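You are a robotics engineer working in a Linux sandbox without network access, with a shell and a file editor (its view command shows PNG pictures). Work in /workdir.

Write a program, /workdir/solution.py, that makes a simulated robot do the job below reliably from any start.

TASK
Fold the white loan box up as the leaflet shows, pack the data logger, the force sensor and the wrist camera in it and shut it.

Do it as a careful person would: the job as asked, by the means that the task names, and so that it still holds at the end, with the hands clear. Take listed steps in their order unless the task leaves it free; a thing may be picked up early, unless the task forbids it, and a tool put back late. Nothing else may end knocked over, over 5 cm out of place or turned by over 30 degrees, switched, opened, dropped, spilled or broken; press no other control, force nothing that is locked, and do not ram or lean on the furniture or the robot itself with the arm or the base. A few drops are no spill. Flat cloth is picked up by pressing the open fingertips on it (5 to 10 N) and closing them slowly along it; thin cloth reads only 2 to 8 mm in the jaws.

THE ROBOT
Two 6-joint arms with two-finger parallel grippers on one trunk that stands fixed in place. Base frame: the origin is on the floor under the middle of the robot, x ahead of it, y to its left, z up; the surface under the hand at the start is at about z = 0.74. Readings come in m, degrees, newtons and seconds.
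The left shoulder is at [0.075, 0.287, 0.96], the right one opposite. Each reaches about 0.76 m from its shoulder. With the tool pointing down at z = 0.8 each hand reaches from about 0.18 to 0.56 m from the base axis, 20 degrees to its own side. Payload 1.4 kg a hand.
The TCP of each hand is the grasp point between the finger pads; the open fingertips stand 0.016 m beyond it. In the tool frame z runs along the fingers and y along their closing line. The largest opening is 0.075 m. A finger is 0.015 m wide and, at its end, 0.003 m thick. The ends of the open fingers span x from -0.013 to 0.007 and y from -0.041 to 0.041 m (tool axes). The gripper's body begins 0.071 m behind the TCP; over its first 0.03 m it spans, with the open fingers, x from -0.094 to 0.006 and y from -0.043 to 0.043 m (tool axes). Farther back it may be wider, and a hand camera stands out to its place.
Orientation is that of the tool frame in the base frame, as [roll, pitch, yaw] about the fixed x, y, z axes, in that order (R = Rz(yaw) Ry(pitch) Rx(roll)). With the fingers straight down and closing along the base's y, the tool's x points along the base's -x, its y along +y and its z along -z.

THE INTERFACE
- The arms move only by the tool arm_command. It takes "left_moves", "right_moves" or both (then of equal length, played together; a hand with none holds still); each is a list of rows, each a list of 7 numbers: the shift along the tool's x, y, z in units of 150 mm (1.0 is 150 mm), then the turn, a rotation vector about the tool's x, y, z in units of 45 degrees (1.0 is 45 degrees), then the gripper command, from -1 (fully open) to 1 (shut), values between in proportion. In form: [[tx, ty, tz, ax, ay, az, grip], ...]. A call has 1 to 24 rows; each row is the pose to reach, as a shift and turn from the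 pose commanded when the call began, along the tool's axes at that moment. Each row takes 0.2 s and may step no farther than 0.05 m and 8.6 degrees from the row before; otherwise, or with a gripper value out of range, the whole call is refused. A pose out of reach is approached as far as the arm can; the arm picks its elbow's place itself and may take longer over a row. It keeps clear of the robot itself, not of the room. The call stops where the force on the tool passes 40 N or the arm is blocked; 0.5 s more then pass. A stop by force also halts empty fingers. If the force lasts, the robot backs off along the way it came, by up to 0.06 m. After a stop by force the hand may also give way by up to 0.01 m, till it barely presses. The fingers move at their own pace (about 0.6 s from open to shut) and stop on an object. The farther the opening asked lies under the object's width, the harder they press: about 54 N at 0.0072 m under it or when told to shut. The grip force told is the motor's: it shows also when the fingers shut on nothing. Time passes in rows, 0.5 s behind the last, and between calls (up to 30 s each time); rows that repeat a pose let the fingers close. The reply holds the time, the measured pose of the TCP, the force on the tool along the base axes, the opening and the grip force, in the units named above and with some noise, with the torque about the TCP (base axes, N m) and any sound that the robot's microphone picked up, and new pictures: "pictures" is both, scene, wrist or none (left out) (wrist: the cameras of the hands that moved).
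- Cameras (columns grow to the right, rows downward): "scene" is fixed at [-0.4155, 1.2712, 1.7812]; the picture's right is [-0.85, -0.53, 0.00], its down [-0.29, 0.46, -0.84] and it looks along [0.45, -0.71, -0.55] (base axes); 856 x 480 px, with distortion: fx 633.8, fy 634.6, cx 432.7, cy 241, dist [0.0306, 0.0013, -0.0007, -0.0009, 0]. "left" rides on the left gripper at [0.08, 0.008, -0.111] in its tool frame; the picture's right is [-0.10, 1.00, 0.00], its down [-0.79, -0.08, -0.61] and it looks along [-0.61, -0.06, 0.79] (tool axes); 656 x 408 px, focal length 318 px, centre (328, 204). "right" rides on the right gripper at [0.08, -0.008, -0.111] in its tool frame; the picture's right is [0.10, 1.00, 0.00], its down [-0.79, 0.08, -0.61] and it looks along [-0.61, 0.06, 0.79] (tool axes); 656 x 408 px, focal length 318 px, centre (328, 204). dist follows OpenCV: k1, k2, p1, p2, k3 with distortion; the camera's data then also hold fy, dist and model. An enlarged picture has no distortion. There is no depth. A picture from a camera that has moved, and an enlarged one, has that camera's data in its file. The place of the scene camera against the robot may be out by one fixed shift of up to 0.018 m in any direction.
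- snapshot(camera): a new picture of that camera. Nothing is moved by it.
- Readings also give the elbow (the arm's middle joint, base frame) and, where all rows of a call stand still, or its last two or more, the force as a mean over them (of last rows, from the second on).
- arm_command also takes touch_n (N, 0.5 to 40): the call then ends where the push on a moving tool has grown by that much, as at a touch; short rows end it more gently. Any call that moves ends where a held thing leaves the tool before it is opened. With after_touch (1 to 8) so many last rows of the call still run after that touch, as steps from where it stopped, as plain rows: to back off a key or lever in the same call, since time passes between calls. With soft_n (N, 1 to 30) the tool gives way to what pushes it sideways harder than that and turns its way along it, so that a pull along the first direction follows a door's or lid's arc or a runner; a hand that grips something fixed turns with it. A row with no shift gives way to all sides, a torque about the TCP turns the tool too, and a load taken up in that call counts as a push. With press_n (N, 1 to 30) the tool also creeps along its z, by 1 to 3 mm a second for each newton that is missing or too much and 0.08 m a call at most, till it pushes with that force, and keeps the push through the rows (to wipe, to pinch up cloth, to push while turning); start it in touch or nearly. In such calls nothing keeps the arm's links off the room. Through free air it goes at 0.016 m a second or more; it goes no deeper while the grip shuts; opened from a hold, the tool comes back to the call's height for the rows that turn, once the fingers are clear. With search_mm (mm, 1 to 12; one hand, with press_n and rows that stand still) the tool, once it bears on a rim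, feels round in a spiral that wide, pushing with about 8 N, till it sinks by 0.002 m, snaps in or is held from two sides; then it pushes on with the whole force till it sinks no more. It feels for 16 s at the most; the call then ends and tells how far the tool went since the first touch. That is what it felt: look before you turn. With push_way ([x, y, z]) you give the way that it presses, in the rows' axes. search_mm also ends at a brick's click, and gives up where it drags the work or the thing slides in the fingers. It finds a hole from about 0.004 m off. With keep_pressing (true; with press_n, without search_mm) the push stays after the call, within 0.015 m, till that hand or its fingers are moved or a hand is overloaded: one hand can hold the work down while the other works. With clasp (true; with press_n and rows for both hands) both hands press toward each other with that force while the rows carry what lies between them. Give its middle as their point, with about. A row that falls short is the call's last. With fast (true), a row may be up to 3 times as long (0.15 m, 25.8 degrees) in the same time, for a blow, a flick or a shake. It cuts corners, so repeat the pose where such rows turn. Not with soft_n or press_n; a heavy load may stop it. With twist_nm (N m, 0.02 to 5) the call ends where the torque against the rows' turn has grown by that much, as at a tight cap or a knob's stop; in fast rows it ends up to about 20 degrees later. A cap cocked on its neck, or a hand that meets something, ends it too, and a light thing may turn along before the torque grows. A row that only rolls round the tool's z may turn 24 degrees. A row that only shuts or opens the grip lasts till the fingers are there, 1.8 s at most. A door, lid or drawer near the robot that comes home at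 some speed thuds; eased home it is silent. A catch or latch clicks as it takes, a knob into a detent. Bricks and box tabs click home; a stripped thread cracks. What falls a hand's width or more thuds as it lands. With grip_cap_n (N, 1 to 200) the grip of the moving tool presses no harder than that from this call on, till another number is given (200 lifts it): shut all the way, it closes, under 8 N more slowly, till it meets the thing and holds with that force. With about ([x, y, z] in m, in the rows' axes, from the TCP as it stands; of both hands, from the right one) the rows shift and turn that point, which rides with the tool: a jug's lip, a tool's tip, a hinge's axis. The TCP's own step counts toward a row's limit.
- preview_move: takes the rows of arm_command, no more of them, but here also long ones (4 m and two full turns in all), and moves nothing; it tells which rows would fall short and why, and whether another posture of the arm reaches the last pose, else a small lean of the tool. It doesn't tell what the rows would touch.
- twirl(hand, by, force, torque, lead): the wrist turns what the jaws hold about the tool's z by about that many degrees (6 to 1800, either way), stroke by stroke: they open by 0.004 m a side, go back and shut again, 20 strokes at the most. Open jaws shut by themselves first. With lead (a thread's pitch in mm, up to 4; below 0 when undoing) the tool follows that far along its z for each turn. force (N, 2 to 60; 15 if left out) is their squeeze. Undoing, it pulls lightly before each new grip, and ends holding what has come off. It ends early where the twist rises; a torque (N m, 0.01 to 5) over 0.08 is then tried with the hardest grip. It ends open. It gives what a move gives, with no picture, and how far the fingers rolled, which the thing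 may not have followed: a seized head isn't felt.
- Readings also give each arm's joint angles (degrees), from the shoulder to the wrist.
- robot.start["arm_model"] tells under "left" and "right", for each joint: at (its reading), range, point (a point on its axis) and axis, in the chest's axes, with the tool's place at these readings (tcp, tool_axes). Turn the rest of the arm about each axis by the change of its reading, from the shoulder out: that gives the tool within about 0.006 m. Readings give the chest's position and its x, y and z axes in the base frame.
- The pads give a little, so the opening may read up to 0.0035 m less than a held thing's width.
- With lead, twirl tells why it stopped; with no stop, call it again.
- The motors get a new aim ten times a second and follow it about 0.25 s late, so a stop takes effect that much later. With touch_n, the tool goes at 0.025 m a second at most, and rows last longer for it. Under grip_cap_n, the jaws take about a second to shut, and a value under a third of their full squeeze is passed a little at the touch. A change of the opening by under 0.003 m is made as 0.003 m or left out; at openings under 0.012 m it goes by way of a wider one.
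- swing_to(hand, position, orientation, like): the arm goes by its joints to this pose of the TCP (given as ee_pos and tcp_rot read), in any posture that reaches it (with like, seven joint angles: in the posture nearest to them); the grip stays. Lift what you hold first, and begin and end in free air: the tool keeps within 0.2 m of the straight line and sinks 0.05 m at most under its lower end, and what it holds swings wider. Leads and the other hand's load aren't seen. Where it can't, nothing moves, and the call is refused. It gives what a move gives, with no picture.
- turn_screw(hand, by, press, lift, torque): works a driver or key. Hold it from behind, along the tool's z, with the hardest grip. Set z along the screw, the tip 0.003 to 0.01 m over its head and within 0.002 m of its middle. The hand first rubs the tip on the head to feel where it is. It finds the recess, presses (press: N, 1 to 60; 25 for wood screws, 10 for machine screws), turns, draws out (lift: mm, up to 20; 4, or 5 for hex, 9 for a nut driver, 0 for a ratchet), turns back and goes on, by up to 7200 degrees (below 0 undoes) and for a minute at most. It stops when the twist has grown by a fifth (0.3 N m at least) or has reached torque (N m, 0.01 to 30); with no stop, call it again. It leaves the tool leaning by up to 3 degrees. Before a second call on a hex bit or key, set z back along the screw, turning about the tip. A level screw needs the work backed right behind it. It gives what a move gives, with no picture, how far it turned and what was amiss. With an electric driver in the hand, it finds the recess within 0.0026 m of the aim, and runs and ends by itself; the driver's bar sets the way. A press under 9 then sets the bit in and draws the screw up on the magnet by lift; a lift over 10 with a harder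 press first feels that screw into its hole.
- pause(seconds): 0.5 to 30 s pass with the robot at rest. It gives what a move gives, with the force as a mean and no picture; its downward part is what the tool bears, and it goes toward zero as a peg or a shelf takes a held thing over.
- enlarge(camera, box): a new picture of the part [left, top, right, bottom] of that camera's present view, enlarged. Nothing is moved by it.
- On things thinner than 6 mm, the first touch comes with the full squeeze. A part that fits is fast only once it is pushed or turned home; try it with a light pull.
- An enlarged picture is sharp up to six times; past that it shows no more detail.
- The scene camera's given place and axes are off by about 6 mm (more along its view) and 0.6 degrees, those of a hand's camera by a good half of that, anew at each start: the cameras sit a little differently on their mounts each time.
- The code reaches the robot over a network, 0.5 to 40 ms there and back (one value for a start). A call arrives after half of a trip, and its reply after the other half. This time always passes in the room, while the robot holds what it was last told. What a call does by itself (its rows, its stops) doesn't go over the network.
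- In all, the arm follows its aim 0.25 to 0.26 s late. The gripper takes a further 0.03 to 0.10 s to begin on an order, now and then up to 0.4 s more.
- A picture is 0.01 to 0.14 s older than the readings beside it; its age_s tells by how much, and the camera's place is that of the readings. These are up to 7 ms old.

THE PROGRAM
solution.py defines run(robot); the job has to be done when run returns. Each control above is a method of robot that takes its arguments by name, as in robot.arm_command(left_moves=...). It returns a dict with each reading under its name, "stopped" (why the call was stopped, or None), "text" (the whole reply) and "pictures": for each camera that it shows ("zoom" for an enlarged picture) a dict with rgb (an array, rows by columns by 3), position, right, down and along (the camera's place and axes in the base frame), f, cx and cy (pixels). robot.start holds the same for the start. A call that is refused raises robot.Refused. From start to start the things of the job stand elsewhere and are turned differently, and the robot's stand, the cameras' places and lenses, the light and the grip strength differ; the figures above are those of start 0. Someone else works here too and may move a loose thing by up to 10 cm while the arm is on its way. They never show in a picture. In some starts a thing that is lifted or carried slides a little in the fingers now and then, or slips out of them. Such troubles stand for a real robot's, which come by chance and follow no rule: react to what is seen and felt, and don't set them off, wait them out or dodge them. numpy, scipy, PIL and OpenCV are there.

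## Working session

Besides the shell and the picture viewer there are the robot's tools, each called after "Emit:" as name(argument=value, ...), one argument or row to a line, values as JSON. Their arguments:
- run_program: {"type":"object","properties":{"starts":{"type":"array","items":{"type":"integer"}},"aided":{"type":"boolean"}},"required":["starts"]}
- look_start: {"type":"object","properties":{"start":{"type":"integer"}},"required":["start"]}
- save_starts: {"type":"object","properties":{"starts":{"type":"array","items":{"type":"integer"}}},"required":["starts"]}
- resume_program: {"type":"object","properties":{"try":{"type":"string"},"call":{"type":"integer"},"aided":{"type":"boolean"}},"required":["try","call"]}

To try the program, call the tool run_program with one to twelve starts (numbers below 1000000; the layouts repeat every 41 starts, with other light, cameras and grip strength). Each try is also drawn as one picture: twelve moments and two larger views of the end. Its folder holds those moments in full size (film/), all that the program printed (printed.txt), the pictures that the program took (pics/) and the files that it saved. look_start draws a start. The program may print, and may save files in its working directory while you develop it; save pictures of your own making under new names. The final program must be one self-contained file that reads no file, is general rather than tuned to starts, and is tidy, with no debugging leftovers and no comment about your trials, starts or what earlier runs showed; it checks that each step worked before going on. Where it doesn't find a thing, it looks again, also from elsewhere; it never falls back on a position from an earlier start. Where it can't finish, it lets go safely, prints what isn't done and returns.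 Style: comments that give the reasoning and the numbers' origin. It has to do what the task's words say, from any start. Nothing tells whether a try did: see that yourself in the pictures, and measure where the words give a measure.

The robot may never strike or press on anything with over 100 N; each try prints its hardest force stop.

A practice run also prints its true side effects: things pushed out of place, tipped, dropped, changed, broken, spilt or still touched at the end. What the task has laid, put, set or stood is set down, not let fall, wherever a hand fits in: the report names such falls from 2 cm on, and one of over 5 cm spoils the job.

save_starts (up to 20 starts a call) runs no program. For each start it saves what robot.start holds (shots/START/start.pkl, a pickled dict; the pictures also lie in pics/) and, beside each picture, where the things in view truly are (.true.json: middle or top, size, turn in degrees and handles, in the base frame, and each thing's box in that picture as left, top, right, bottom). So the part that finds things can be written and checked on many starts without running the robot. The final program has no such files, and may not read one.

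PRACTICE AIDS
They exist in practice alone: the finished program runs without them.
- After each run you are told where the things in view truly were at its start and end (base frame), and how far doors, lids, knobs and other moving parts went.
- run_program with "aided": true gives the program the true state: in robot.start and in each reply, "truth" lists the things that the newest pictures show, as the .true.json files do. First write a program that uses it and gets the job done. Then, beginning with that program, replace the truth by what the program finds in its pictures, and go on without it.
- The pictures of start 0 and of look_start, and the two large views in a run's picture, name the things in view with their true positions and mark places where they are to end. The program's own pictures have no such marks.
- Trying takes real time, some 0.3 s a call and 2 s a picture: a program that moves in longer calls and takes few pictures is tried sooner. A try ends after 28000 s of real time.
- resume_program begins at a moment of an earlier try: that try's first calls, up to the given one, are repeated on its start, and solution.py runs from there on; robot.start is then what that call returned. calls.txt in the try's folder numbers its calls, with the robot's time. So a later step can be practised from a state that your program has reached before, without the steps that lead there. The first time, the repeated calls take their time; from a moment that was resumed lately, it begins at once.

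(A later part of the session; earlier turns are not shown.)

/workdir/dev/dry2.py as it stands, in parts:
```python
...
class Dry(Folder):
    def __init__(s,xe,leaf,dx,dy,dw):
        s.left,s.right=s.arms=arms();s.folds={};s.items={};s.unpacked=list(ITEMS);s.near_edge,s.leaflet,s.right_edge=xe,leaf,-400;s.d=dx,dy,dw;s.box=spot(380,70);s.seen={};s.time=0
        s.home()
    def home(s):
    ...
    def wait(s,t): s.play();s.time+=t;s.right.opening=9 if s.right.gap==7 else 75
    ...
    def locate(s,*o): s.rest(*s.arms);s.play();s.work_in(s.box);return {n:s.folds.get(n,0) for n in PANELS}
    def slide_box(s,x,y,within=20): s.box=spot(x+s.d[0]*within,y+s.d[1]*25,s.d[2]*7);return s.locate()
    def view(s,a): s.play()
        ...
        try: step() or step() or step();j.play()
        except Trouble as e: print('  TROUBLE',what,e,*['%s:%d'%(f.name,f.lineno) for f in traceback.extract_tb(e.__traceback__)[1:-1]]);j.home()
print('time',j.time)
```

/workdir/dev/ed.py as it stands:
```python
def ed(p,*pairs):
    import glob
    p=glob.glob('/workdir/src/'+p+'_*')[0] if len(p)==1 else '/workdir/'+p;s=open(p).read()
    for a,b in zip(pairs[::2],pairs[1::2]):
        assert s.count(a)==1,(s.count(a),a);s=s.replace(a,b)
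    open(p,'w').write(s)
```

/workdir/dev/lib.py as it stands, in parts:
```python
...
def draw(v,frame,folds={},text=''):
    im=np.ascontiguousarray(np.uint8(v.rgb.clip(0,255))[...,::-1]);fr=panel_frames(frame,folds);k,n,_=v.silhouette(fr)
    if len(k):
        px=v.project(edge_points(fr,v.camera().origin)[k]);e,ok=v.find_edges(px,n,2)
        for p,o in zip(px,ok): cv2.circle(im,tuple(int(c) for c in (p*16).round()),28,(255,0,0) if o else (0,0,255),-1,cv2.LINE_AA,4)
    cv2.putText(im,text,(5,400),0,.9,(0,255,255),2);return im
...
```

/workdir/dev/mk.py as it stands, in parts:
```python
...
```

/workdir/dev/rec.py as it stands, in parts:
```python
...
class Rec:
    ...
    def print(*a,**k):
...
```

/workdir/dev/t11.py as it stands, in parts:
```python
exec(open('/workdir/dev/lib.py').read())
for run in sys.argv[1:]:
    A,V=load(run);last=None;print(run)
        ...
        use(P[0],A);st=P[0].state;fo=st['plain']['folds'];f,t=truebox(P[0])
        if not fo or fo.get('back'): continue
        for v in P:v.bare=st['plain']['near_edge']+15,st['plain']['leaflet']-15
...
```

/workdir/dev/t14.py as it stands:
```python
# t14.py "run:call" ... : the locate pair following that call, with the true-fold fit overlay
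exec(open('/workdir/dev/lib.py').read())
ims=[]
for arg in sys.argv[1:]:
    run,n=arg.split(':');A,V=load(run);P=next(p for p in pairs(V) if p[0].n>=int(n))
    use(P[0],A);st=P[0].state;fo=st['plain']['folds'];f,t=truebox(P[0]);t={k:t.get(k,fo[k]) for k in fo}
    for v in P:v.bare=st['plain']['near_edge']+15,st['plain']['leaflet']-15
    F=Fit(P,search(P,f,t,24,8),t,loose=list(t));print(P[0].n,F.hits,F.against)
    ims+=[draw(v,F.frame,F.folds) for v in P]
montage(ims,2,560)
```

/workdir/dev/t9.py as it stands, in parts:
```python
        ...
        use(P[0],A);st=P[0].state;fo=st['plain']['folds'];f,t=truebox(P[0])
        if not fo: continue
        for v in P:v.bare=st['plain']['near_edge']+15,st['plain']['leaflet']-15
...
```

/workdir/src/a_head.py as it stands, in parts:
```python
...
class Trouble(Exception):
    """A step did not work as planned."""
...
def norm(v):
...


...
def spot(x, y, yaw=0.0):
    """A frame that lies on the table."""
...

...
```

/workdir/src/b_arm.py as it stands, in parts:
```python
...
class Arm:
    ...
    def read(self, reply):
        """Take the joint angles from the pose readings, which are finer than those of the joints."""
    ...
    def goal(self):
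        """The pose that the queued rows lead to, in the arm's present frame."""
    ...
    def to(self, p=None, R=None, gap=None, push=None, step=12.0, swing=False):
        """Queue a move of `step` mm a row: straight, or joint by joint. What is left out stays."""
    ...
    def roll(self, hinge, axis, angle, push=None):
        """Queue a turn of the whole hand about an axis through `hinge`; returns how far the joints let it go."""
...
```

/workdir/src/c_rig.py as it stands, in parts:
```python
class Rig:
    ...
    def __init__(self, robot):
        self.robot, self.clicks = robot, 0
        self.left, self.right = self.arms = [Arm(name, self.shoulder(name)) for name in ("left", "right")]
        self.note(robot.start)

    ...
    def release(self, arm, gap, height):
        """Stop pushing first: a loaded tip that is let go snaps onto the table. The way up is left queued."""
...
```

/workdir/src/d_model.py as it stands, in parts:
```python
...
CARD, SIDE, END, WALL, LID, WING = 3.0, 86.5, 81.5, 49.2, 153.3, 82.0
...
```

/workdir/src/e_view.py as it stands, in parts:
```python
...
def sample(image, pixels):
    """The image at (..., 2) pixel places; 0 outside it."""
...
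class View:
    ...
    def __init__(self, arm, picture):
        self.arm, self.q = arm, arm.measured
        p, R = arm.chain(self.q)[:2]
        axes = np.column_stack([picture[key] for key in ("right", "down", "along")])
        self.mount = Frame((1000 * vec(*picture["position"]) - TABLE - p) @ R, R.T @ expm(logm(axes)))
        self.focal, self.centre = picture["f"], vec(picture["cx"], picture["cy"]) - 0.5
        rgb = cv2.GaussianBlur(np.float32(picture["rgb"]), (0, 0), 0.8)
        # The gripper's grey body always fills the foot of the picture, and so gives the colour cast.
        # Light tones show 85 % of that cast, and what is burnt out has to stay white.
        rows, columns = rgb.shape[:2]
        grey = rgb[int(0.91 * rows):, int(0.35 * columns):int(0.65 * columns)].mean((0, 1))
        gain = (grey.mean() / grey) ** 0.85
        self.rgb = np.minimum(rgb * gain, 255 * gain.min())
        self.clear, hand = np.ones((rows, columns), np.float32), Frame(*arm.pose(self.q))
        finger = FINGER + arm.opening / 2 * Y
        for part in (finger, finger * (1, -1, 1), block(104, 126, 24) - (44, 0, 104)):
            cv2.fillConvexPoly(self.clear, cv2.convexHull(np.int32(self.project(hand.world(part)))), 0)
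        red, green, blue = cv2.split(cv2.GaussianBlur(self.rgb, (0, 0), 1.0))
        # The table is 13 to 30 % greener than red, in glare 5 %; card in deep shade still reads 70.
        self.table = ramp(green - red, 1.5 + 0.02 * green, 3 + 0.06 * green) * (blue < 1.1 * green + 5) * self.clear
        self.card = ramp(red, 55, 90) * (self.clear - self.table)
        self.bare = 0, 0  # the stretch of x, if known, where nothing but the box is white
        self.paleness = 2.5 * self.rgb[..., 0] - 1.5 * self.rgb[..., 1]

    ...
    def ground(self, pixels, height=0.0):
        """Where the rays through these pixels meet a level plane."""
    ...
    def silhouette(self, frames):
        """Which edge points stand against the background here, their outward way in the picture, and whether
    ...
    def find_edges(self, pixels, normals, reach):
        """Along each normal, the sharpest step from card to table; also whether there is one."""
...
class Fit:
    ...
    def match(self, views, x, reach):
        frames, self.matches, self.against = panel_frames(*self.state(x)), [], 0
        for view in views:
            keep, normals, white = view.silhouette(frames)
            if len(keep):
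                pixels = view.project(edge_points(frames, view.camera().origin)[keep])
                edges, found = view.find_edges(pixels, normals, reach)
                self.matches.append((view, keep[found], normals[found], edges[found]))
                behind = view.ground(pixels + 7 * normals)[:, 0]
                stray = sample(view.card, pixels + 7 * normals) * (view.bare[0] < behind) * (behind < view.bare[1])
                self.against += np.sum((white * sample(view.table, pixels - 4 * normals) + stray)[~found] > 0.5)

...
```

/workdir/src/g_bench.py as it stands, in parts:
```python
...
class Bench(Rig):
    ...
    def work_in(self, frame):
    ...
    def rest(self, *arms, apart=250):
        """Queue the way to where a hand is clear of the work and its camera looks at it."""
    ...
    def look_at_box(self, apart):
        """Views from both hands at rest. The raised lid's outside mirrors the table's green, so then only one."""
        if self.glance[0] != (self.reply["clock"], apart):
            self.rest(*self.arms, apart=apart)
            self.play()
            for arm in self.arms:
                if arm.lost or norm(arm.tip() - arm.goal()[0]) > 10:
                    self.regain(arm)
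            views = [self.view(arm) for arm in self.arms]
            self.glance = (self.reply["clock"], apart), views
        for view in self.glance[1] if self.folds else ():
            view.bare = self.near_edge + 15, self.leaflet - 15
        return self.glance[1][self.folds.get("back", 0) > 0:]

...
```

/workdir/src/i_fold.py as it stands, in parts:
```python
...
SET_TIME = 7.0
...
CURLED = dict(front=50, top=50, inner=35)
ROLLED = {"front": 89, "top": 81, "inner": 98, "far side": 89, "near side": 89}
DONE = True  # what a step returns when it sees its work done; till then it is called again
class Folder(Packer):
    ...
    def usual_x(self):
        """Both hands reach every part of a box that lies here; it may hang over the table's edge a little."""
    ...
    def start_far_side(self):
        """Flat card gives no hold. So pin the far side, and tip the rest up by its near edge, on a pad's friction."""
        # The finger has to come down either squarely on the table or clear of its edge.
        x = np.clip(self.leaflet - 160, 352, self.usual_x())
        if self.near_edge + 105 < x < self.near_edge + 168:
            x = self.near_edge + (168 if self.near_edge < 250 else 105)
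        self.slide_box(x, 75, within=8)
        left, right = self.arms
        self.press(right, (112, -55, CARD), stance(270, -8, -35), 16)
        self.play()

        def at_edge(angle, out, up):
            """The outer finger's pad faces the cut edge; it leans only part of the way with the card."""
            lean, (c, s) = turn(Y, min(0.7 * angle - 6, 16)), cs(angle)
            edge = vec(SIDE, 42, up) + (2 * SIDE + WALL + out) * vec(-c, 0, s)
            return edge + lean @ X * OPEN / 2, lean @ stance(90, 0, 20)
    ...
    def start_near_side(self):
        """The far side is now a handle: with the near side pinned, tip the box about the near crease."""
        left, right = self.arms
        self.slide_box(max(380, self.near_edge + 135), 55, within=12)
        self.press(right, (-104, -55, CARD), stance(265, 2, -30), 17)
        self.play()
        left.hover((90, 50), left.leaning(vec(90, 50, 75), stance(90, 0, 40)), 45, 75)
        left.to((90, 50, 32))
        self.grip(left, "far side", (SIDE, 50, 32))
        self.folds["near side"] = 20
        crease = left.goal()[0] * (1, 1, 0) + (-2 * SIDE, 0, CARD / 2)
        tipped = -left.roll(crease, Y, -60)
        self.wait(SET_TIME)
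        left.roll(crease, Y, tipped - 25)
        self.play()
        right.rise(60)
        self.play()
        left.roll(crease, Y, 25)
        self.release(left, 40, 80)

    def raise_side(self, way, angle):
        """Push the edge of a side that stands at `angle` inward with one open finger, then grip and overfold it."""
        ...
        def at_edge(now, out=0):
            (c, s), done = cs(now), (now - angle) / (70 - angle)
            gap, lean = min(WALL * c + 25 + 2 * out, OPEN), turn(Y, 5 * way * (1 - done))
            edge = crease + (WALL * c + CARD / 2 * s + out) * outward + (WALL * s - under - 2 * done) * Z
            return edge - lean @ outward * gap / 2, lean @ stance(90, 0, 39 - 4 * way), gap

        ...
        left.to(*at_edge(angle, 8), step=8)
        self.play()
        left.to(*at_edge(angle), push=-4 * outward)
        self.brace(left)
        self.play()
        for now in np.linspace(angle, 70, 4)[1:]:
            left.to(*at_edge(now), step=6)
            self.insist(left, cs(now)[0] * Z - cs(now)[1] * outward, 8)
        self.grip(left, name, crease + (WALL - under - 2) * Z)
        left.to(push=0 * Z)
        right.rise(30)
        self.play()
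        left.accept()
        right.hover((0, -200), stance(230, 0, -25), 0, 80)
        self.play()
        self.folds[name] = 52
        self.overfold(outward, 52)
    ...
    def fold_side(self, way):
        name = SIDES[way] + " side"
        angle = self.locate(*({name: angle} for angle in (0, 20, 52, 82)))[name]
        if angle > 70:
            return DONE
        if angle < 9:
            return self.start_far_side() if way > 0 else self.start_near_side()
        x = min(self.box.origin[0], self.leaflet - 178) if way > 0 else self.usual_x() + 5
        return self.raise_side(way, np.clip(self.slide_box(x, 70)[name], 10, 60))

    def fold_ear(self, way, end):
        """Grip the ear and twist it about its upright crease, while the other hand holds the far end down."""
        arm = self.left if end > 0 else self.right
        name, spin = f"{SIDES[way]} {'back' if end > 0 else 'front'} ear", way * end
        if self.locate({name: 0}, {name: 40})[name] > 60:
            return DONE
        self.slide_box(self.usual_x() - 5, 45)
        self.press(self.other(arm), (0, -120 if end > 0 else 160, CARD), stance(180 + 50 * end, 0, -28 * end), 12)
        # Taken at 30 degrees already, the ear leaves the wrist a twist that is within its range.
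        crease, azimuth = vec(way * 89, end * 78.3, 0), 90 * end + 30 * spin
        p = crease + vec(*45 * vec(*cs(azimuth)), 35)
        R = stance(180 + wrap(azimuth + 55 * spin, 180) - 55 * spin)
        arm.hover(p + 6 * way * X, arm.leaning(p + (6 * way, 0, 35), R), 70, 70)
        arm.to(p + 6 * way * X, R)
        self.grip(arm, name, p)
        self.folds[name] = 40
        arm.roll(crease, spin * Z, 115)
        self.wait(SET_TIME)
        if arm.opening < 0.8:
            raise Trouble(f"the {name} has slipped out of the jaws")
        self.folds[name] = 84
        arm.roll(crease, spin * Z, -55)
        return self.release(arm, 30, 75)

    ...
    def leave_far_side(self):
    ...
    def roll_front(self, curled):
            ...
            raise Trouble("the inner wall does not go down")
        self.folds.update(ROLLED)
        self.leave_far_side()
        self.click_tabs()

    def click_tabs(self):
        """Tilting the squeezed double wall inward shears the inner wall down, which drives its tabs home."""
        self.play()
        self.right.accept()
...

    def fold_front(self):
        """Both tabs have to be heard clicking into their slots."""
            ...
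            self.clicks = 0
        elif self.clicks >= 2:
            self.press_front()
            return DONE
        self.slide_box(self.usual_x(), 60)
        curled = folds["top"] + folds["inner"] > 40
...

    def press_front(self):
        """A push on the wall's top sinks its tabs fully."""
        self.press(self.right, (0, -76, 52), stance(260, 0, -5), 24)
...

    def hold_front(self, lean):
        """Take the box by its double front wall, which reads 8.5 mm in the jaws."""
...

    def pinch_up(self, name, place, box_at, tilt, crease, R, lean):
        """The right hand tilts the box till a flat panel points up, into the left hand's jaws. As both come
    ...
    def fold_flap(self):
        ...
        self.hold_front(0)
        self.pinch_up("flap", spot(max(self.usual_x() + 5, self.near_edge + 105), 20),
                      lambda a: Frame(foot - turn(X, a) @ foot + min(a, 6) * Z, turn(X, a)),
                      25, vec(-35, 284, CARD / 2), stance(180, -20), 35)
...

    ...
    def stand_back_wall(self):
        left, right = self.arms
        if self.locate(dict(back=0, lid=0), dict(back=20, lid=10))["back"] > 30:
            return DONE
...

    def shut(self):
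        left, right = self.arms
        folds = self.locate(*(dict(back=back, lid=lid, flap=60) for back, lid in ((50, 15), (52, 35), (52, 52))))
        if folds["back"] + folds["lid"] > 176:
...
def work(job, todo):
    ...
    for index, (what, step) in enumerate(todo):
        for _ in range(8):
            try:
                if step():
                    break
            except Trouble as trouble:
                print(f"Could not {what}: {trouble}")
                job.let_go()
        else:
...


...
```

```bash
cd /workdir; python3 - <<'E'
exec(open('/workdir/dev/ed.py').read())
s=open('/workdir/src/i_fold.py').read();i=s.index('    def click_tabs');j=s.index('    def fold_front');open('/workdir/src/i_fold.py','w').write(s[:i]+s[j:])
ed('i','''        # The finger has to come down either squarely on the table or clear of its edge.
        x = np.clip(self.leaflet - 160, 352, self.usual_x())
        if self.near_edge + 105 < x < self.near_edge + 168:
            x = self.near_edge + (168 if self.near_edge < 250 else 105)
        self.slide_box(x, 75, within=8)
''','''        # The hand has to clear the trunk, and its finger to come down squarely on the table or clear of its edge.
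        x = np.clip(self.leaflet - 160, 364, max(370, self.usual_x())) + 5 * min(self.setbacks, 3)
        if self.near_edge + 115 < x < self.near_edge + 174:
            x = self.near_edge + 174
        self.slide_box(x, 75, within=6)
''','''        self.slide_box(max(380, self.near_edge + 135), 55, within=12)
''','''        self.slide_box(max(380, self.near_edge + 152), 55, within=8)  # all of that side has to lie on the table
''','tipped = -left.roll(crease, Y, -60)','tipped = -left.roll(crease, Y, -60, push=-1.5 * Z)',
'''        left.roll(crease, Y, tipped - 25)''','''        left.roll(crease, Y, tipped - 25, push=0 * Z)''',
'(WALL * s - under - 2 * done) * Z','min(WALL * s - under - 2 * done, 29) * Z',
'crease + (WALL - under - 2) * Z','crease + min(WALL - under - 2, 32) * Z',
'''        if angle < 9:
            return self.start_far_side() if way > 0 else self.start_near_side()
        x = min(self.box.origin[0], self.leaflet - 178) if way > 0 else self.usual_x() + 5
        return self.raise_side(way, np.clip(self.slide_box(x, 70)[name], 10, 60))
''','''        if angle < 35:
            (self.start_far_side if way > 0 else self.start_near_side)()
            if self.locate({name: 0})[name] < 10:
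                raise Trouble(f"the {name} has stayed flat")
        x = min(self.box.origin[0], self.leaflet - 178) if way > 0 else self.usual_x() + 5
        return self.raise_side(way, np.clip(self.slide_box(x, 70)[name], 12, 60))
''','''        arm.roll(crease, spin * Z, 115)
        self.wait(SET_TIME)
''','''        twist = arm.roll(crease, spin * Z, 119)
        self.wait(2 * SET_TIME)  # an ear that keeps under 85 degrees jams the wall that comes up behind it
''','''        self.folds[name] = 84
        arm.roll(crease, spin * Z, -55)
''','''        self.folds[name] = 87
        arm.roll(crease, spin * Z, 62 - twist)
''','''        self.folds.update(ROLLED)
        self.leave_far_side()
        self.click_tabs()
''','''        self.folds.update(ROLLED)
        self.wait(3)
        self.release(right, 40, 75)
        self.press_front()
        self.release(right, 0, 80)
        self.leave_far_side()
''','''        elif self.clicks >= 2:
            self.press_front()
            return DONE
''','''        elif self.clicks >= 2:
            return DONE
''','''        """A push on the wall's top sinks its tabs fully."""''','''        """A push on the wall's top drives its tabs home."""''',
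'''    def pinch_up(self''','''    def home(self):
        """Where the box is packed and shut, wholly on the table."""
        return spot(max(self.usual_x() + 5, self.near_edge + 110), 20)

    def settle(self, *shapes):
        """Like locate, but a box that has strayed from home is taken back there by its front wall."""
        folds = self.locate(*shapes)
        if norm(self.box.origin - self.home().origin) < 45 and abs(self.box.yaw) < 10:
            return folds
        self.hold_front(0)
        (p, R), self.box = self.right.goal(), self.home()
        self.work_in(self.box)
        self.right.to(p + 4 * Z, R, step=8)
        self.release(self.right, 40, 75)
        return self.locate(*shapes)

    def pinch_up(self''','''self.pinch_up("flap", spot(max(self.usual_x() + 5, self.near_edge + 105), 20),
                      lambda a:''','''self.pinch_up("flap", self.home(), lambda a:''',
'if self.locate(dict(back=0, lid=0), dict(back=20, lid=10))["back"] > 30:','if self.settle(dict(back=0, lid=0), dict(back=20, lid=10), dict(back=15, lid=40))["back"] > 30:',
'folds = self.locate(*(dict(back=back','folds = self.settle(*(dict(back=back',
'''        for _ in range(8):
            try:
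                if step():
                    break
            except Trouble as trouble:
                print(f"Could not {what}: {trouble}")
''','''        job.setbacks = 0
        for _ in range(8):
            try:
                if step():
                    break
            except Trouble as trouble:
                print(f"Could not {what}: {trouble}")
                job.setbacks += 1
''')
ed('g','''        """Views from both hands at rest. The raised lid's outside mirrors the table's green, so then only one."""''','''        """Views from both hands at rest; they serve till something moves."""''',
'''        return self.glance[1][self.folds.get("back", 0) > 0:]''','''        return self.glance[1]''')
ed('c','self.robot, self.clicks = robot, 0','self.robot, self.clicks, self.setbacks = robot, 0, 0')
ed('dev/dry2.py','s.folds={};','s.folds={};s.setbacks=0;')
ed('dev/t11.py',"if not fo or fo.get('back'): continue","if not fo: continue","        key=(n,","""        if n=='front':H=[dict(front=a,top=0,inner=0) for a in(0,25,50)]+[CURLED,dict(CURLED,front=20),ROLLED]
        if n=='lid':H=[dict(back=b,lid=l) for b,l in((0,0),(20,10),(15,40),(45,12),(52,52),(90,90))]
        if n not in ONLY:continue
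        key=(n,""","for run in sys.argv[1:]:","ONLY=sys.argv[1].split(',')\nfor run in sys.argv[2:]:")
E
timeout 250 python3 dev/dry2.py 325,695,1,0,0 150,500,0,0,0 250,610,1,0,0 265,620,-1,0,0;  timeout 300 python3 dev/t11.py front,inner,lid 067_start45 067_start60 067_start16 066_start7 066_start4
```

```text
325,695,1,0,0
  CLOSE aims 14 hands 7 fold_front:273 roll_front:259 press_front:278
  CLOSE aims 14 hands 8 fold_front:273 roll_front:260 release:87
  CLOSE hands 8 fold_front:273 roll_front:260 release:89
  CLOSE aims 16 hands 8 fold_front:273 roll_front:261 leave_far_side:179 release:87
  CLOSE aims 16 hands 13 fold_front:273 roll_front:261 leave_far_side:179 release:89
  CLOSE aims 16 hands 13 fold_front:265
067_start45
   front [50, 1, 1] 159/67[0, 0, 0] 201/5[53, 0, 0] 184/3[55, 0, 0] 171/9[58, 50, 35] 158/21[18, 50, 35] 203/33[93, 81, 98] 1.9s
   inner [90, 74, 105] 203/62[-5, -3, -2] 165/60[27, 0, 0] 212/30[48, 0, 0] 279/1[87, 61, 37] 163/57[20, 50, 35] 293/1[89, 82, 98] 2.0s
   inner [90, 80, 98] 240/56[-3, -2, -2] 227/50[26, 0, 0] 269/23[52, 0, 0] 322/0[85, 58, 35] 220/17[20, 50, 35] 328/0[90, 82, 98] 2.0s
   inner [89, 86, 94] 183/55[-3, -3, -3] 164/48[26, 0, 0] 279/24[53, 0, 0] 350/0[87, 59, 37] 161/22[18, 50, 35] 349/0[91, 82, 98] 2.1s
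   lid [32, 40] 194/113[16, 16] 201/62[23, 20] 203/11[11, 43] 249/29[46, -4] 205/59[44, 21] 213/69[92, 87] 2.5s
   lid [13, 42] 200/84[21, 20] 197/17[28, 25] 200/20[15, 43] 180/39[44, 11] 188/27[23, 37] 183/125[93, 85] 2.5s
   lid [20, 42] 142/29[21, 27] 133/10[27, 23] 155/0[13, 44] 123/30[41, 11] 90/105[38, 44] 101/115[96, 84] 2.5s
   lid [14, 42] 147/66[15, 16] 161/19[31, 17] 163/15[17, 43] 168/17[37, 9] 180/12[29, 33] 145/93[95, 84] 2.5s
   lid [14, 43] 27/230[5, 2] 77/38[27, 15] 89/16[12, 43] 71/23[38, 9] 36/73[48, 50] 32/97[95, 90] 2.3s
067_start60
   front [50, 1, 1] 167/70[1, 0, 0] 167/22[31, 0, 0] 174/1[55, 0, 0] 158/12[62, 50, 35] 165/25[16, 50, 35] 175/75[92, 81, 98] 1.8s
   inner [90, 74, 104] 180/57[-4, -3, -3] 158/61[28, 0, 0] 183/29[51, 0, 0] 238/2[86, 62, 38] 143/19[20, 50, 35] 237/1[90, 82, 98] 2.0s
   inner [90, 81, 98] 194/57[-2, -3, -2] 171/46[29, 0, 0] 219/24[50, 0, 0] 258/1[87, 61, 37] 164/58[20, 50, 35] 258/1[90, 82, 98] 2.0s
   inner [89, 85, 94] 202/55[-2, -2, -2] 174/47[26, 0, 0] 203/25[51, 0, 0] 181/11[46, 71, 47] 165/24[20, 50, 35] 269/0[91, 82, 98] 2.0s
   lid [44, 12] 198/139[11, 10] 204/79[27, 16] 209/19[19, 42] 201/18[41, 13] 206/25[32, 36] 203/142[94, 86] 2.4s
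   lid [87, 93] 162/166[2, 0] 145/159[21, 10] 154/82[15, 40] 112/95[46, 12] 92/64[57, 55] 208/15[86, 100] 2.4s
067_start16
   front [50, 1, 1] 191/73[1, 0, 0] 196/4[47, 0, 0] 212/2[54, 0, 0] 180/18[49, 50, 35] 202/18[18, 50, 35] 201/78[94, 81, 98] 1.7s
066_start7
   front [49, 1, 1] 142/63[1, 0, 0] 253/4[46, 0, 0] 204/5[51, 0, 0] 179/10[59, 50, 35] 160/22[16, 50, 35] 235/26[92, 81, 98] 1.8s
   inner [52, 49, 12] 126/81[2, 0, 0] 135/54[24, 0, 0] 152/20[63, 2, 1] 175/5[55, 44, 30] 144/52[25, 58, 42] 161/38[81, 81, 98] 1.9s
   inner [43, 49, 11] 172/83[0, 0, 0] 176/49[30, 2, 2] 181/50[42, -1, -1] 203/0[45, 42, 28] 208/2[43, 40, 26] 221/33[89, 81, 98] 2.0s
   inner [90, 81, 98] 182/56[-2, -2, -2] 160/49[27, 0, 0] 219/26[51, 0, 0] 276/1[86, 62, 38] 172/22[20, 50, 35] 274/0[91, 82, 98] 1.9s
   inner [89, 86, 93] 194/56[-2, -2, -2] 175/44[26, 0, 0] 223/25[50, 0, 0] 273/2[89, 63, 39] 170/24[21, 50, 35] 272/1[91, 82, 98] 2.0s
   lid [44, 13] 216/28[31, 19] 253/26[43, 16] 224/24[25, 40] 260/12[44, 18] 264/54[43, 30] 280/127[94, 85] 2.5s
066_start4
   front [50, 1, 1] 216/76[0, 0, 0] 259/1[51, 0, 0] 242/2[52, 0, 0] 213/14[49, 50, 35] 220/39[16, 50, 35] 213/50[92, 81, 98] 1.8s
   inner [52, 46, 13] 182/74[3, 0, 0] 180/53[25, 0, 0] 169/18[63, 2, 1] 158/19[43, 39, 26] 177/63[24, 57, 41] 172/28[86, 81, 98] 1.9s
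   inner [44, 21, 4] 178/80[2, 0, 0] 201/7[43, -1, 0] 214/9[43, 11, 11] 200/17[40, 54, 39] 207/2[40, 39, 26] 200/44[91, 81, 98] 1.9s
   inner [14, 15, 2] 262/1[16, 9, 6] 252/1[17, 8, 7] 204/79[47, -1, -1] 185/90[54, 54, 39] 280/4[6, 35, 24] 209/97[93, 81, 98] 1.9s
   inner [12, 15, 2] 274/0[12, 10, 8] 293/0[14, 7, 8] 221/57[48, 0, 0] 218/84[47, 46, 31] 260/72[8, 48, 33] 227/73[89, 81, 98] 1.9s
   inner [16, 25, 6] 214/1[20, 14, 9] 222/0[22, 12, 10] 210/9[30, -1, 0] 220/39[43, 40, 26] 250/8[16, 34, 29] 206/83[90, 81, 98] 1.9sTraceback (most recent call last):
  File "/workdir/dev/dry2.py", line 42, in <module>
    try: step() or step() or step();j.play()
         ~~~~^^
  File "/workdir/src/i_fold.py", line 357, in fold_flap
    self.pinch_up("flap", self.home(), lambda a: Frame(foot - turn(X, a) @ foot + min(a, 6) * Z, turn(X, a)),
    ~~~~~~~~~~~~~^^^^^^^^^^^^^^^^^^^^^^^^^^^^^^^^^^^^^^^^^^^^^^^^^^^^^^^^^^^^^^^^^^^^^^^^^^^^^^^^^^^^^^^^^^^^
                  25, vec(-35, 284, CARD / 2), stance(180, -20), 35)
                  ^^^^^^^^^^^^^^^^^^^^^^^^^^^^^^^^^^^^^^^^^^^^^^^^^^
  File "/workdir/src/i_fold.py", line 313, in pinch_up
    right.to(box_at(angle).world(p), box_at(angle).R @ held, step=20)
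    ~~~~~~~~^^^^^^^^^^^^^^^^^^^^^^^^^^^^^^^^^^^^^^^^^^^^^^^^^^^^^^^^^
  File "/workdir/src/b_arm.py", line 166, in to
    p = p0 if p is None else self.frame.world(p)
                             ^^^^^^^^^^^^^^^^
AttributeError: 'NoneType' object has no attribute 'world'
```

```bash
cd /workdir; rm -f /tmp/m.png; sed -i 's/home(s)/park(s)/; s/s\.home()/s.park()/; s/j\.home()/j.park()/' dev/dry2.py; python3 - <<'E'
exec(open('/workdir/dev/ed.py').read())
ed('i','''        self.wait(3)
        self.release(right, 40, 75)
        self.press_front()
        self.release(right, 0, 80)
        self.leave_far_side()
''','''        self.leave_far_side()
        self.release(right, 40, 75)
        self.press_front()
''')
ed('dev/lib.py','''k,n,_=v.silhouette(fr)''','''k,n,w=v.silhouette(fr)''','''        for p,o in zip(px,ok): cv2.circle(im,tuple(int(c) for c in (p*16).round()),28,(255,0,0) if o else (0,0,255),-1,cv2.LINE_AA,4)''',
'''        b=v.ground(px+7*n)[:,0];st=sample(v.card,px+7*n)*(v.bare[0]<b)*(b<v.bare[1]);gr=w*sample(v.table,px-4*n)
        for p,o,s_,g in zip(px,ok,st,gr): cv2.circle(im,tuple(int(c) for c in (p*16).round()),24,(255,0,0) if o else (0,255,255) if s_>.5 else (0,0,255) if g>.5 else (255,0,255),-1,cv2.LINE_AA,4)''','find_edges(px,n,2)','find_edges(px,n,3)')
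E
timeout 250 python3 dev/dry2.py 325,695,1,0,0 150,500,0,0,0 250,610,1,0,0 265,620,-1,0,0; n=$(grep 'stand_back_wall/release' runs/067_start60/trace.txt | tail -1 | cut -d' ' -f1); python3 dev/t14.py 067_start60:$n 067_start60:617
```

```text
325,695,1,0,0
150,500,0,0,0
250,610,1,0,0
265,620,-1,0,0
time 609.7000000000005
540 196 15
620 225 13
```

View /tmp/m.png

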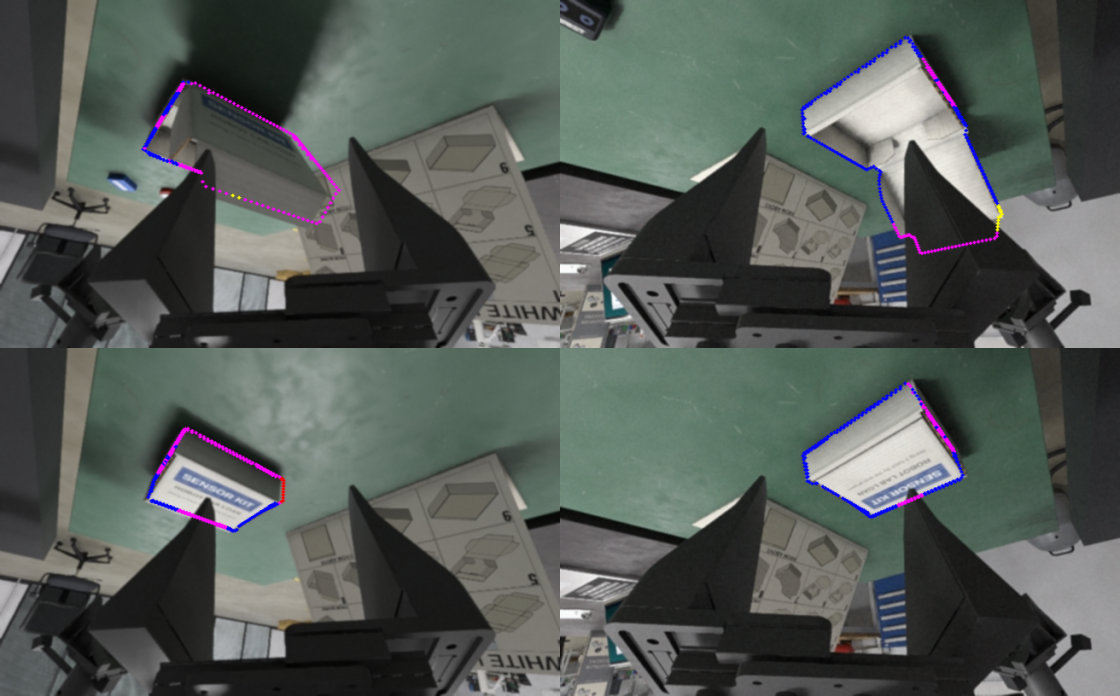

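```bash
cd /workdir; python3 - <<'E'
exec(open('/workdir/dev/ed.py').read())
ed('e','self.bare = 0, 0  # the stretch of x, if known, where nothing but the box is white','self.bare = 0, 0  # two corners of the part of the table, if known, where nothing but the box is white',
'''                behind = view.ground(pixels + 7 * normals)[:, 0]
                stray = sample(view.card, pixels + 7 * normals) * (view.bare[0] < behind) * (behind < view.bare[1])
''','''                behind = view.ground(pixels + 7 * normals)[:, :2]
                bare = np.all((view.bare[0] < behind) & (behind < view.bare[1]), 1)
                stray = bare * sample(view.card, pixels + 7 * normals)
''')
ed('g','view.bare = self.near_edge + 15, self.leaflet - 15','view.bare = (self.near_edge + 15, self.right_edge + 15), (self.leaflet - 15, 420)')
E
sed -i "s/v.bare=st\['plain'\]\['near_edge'\]+15,st\['plain'\]\['leaflet'\]-15/v.bare=(st['plain']['near_edge']+15,st['plain']['right_edge']+15),(st['plain']['leaflet']-15,420)/" dev/t1[014].py; python3 dev/t14.py 067_start60:536; python3 dev/mk.py
```

```text
540 196 3Traceback (most recent call last):
  File "/workdir/dev/t14.py", line 9, in <module>
    ims+=[draw(v,F.frame,F.folds) for v in P]
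          ~~~~^^^^^^^^^^^^^^^^^^^
  File "<string>", line 10, in draw
ValueError: operands could not be broadcast together with shapes (205,) (2,) 
```

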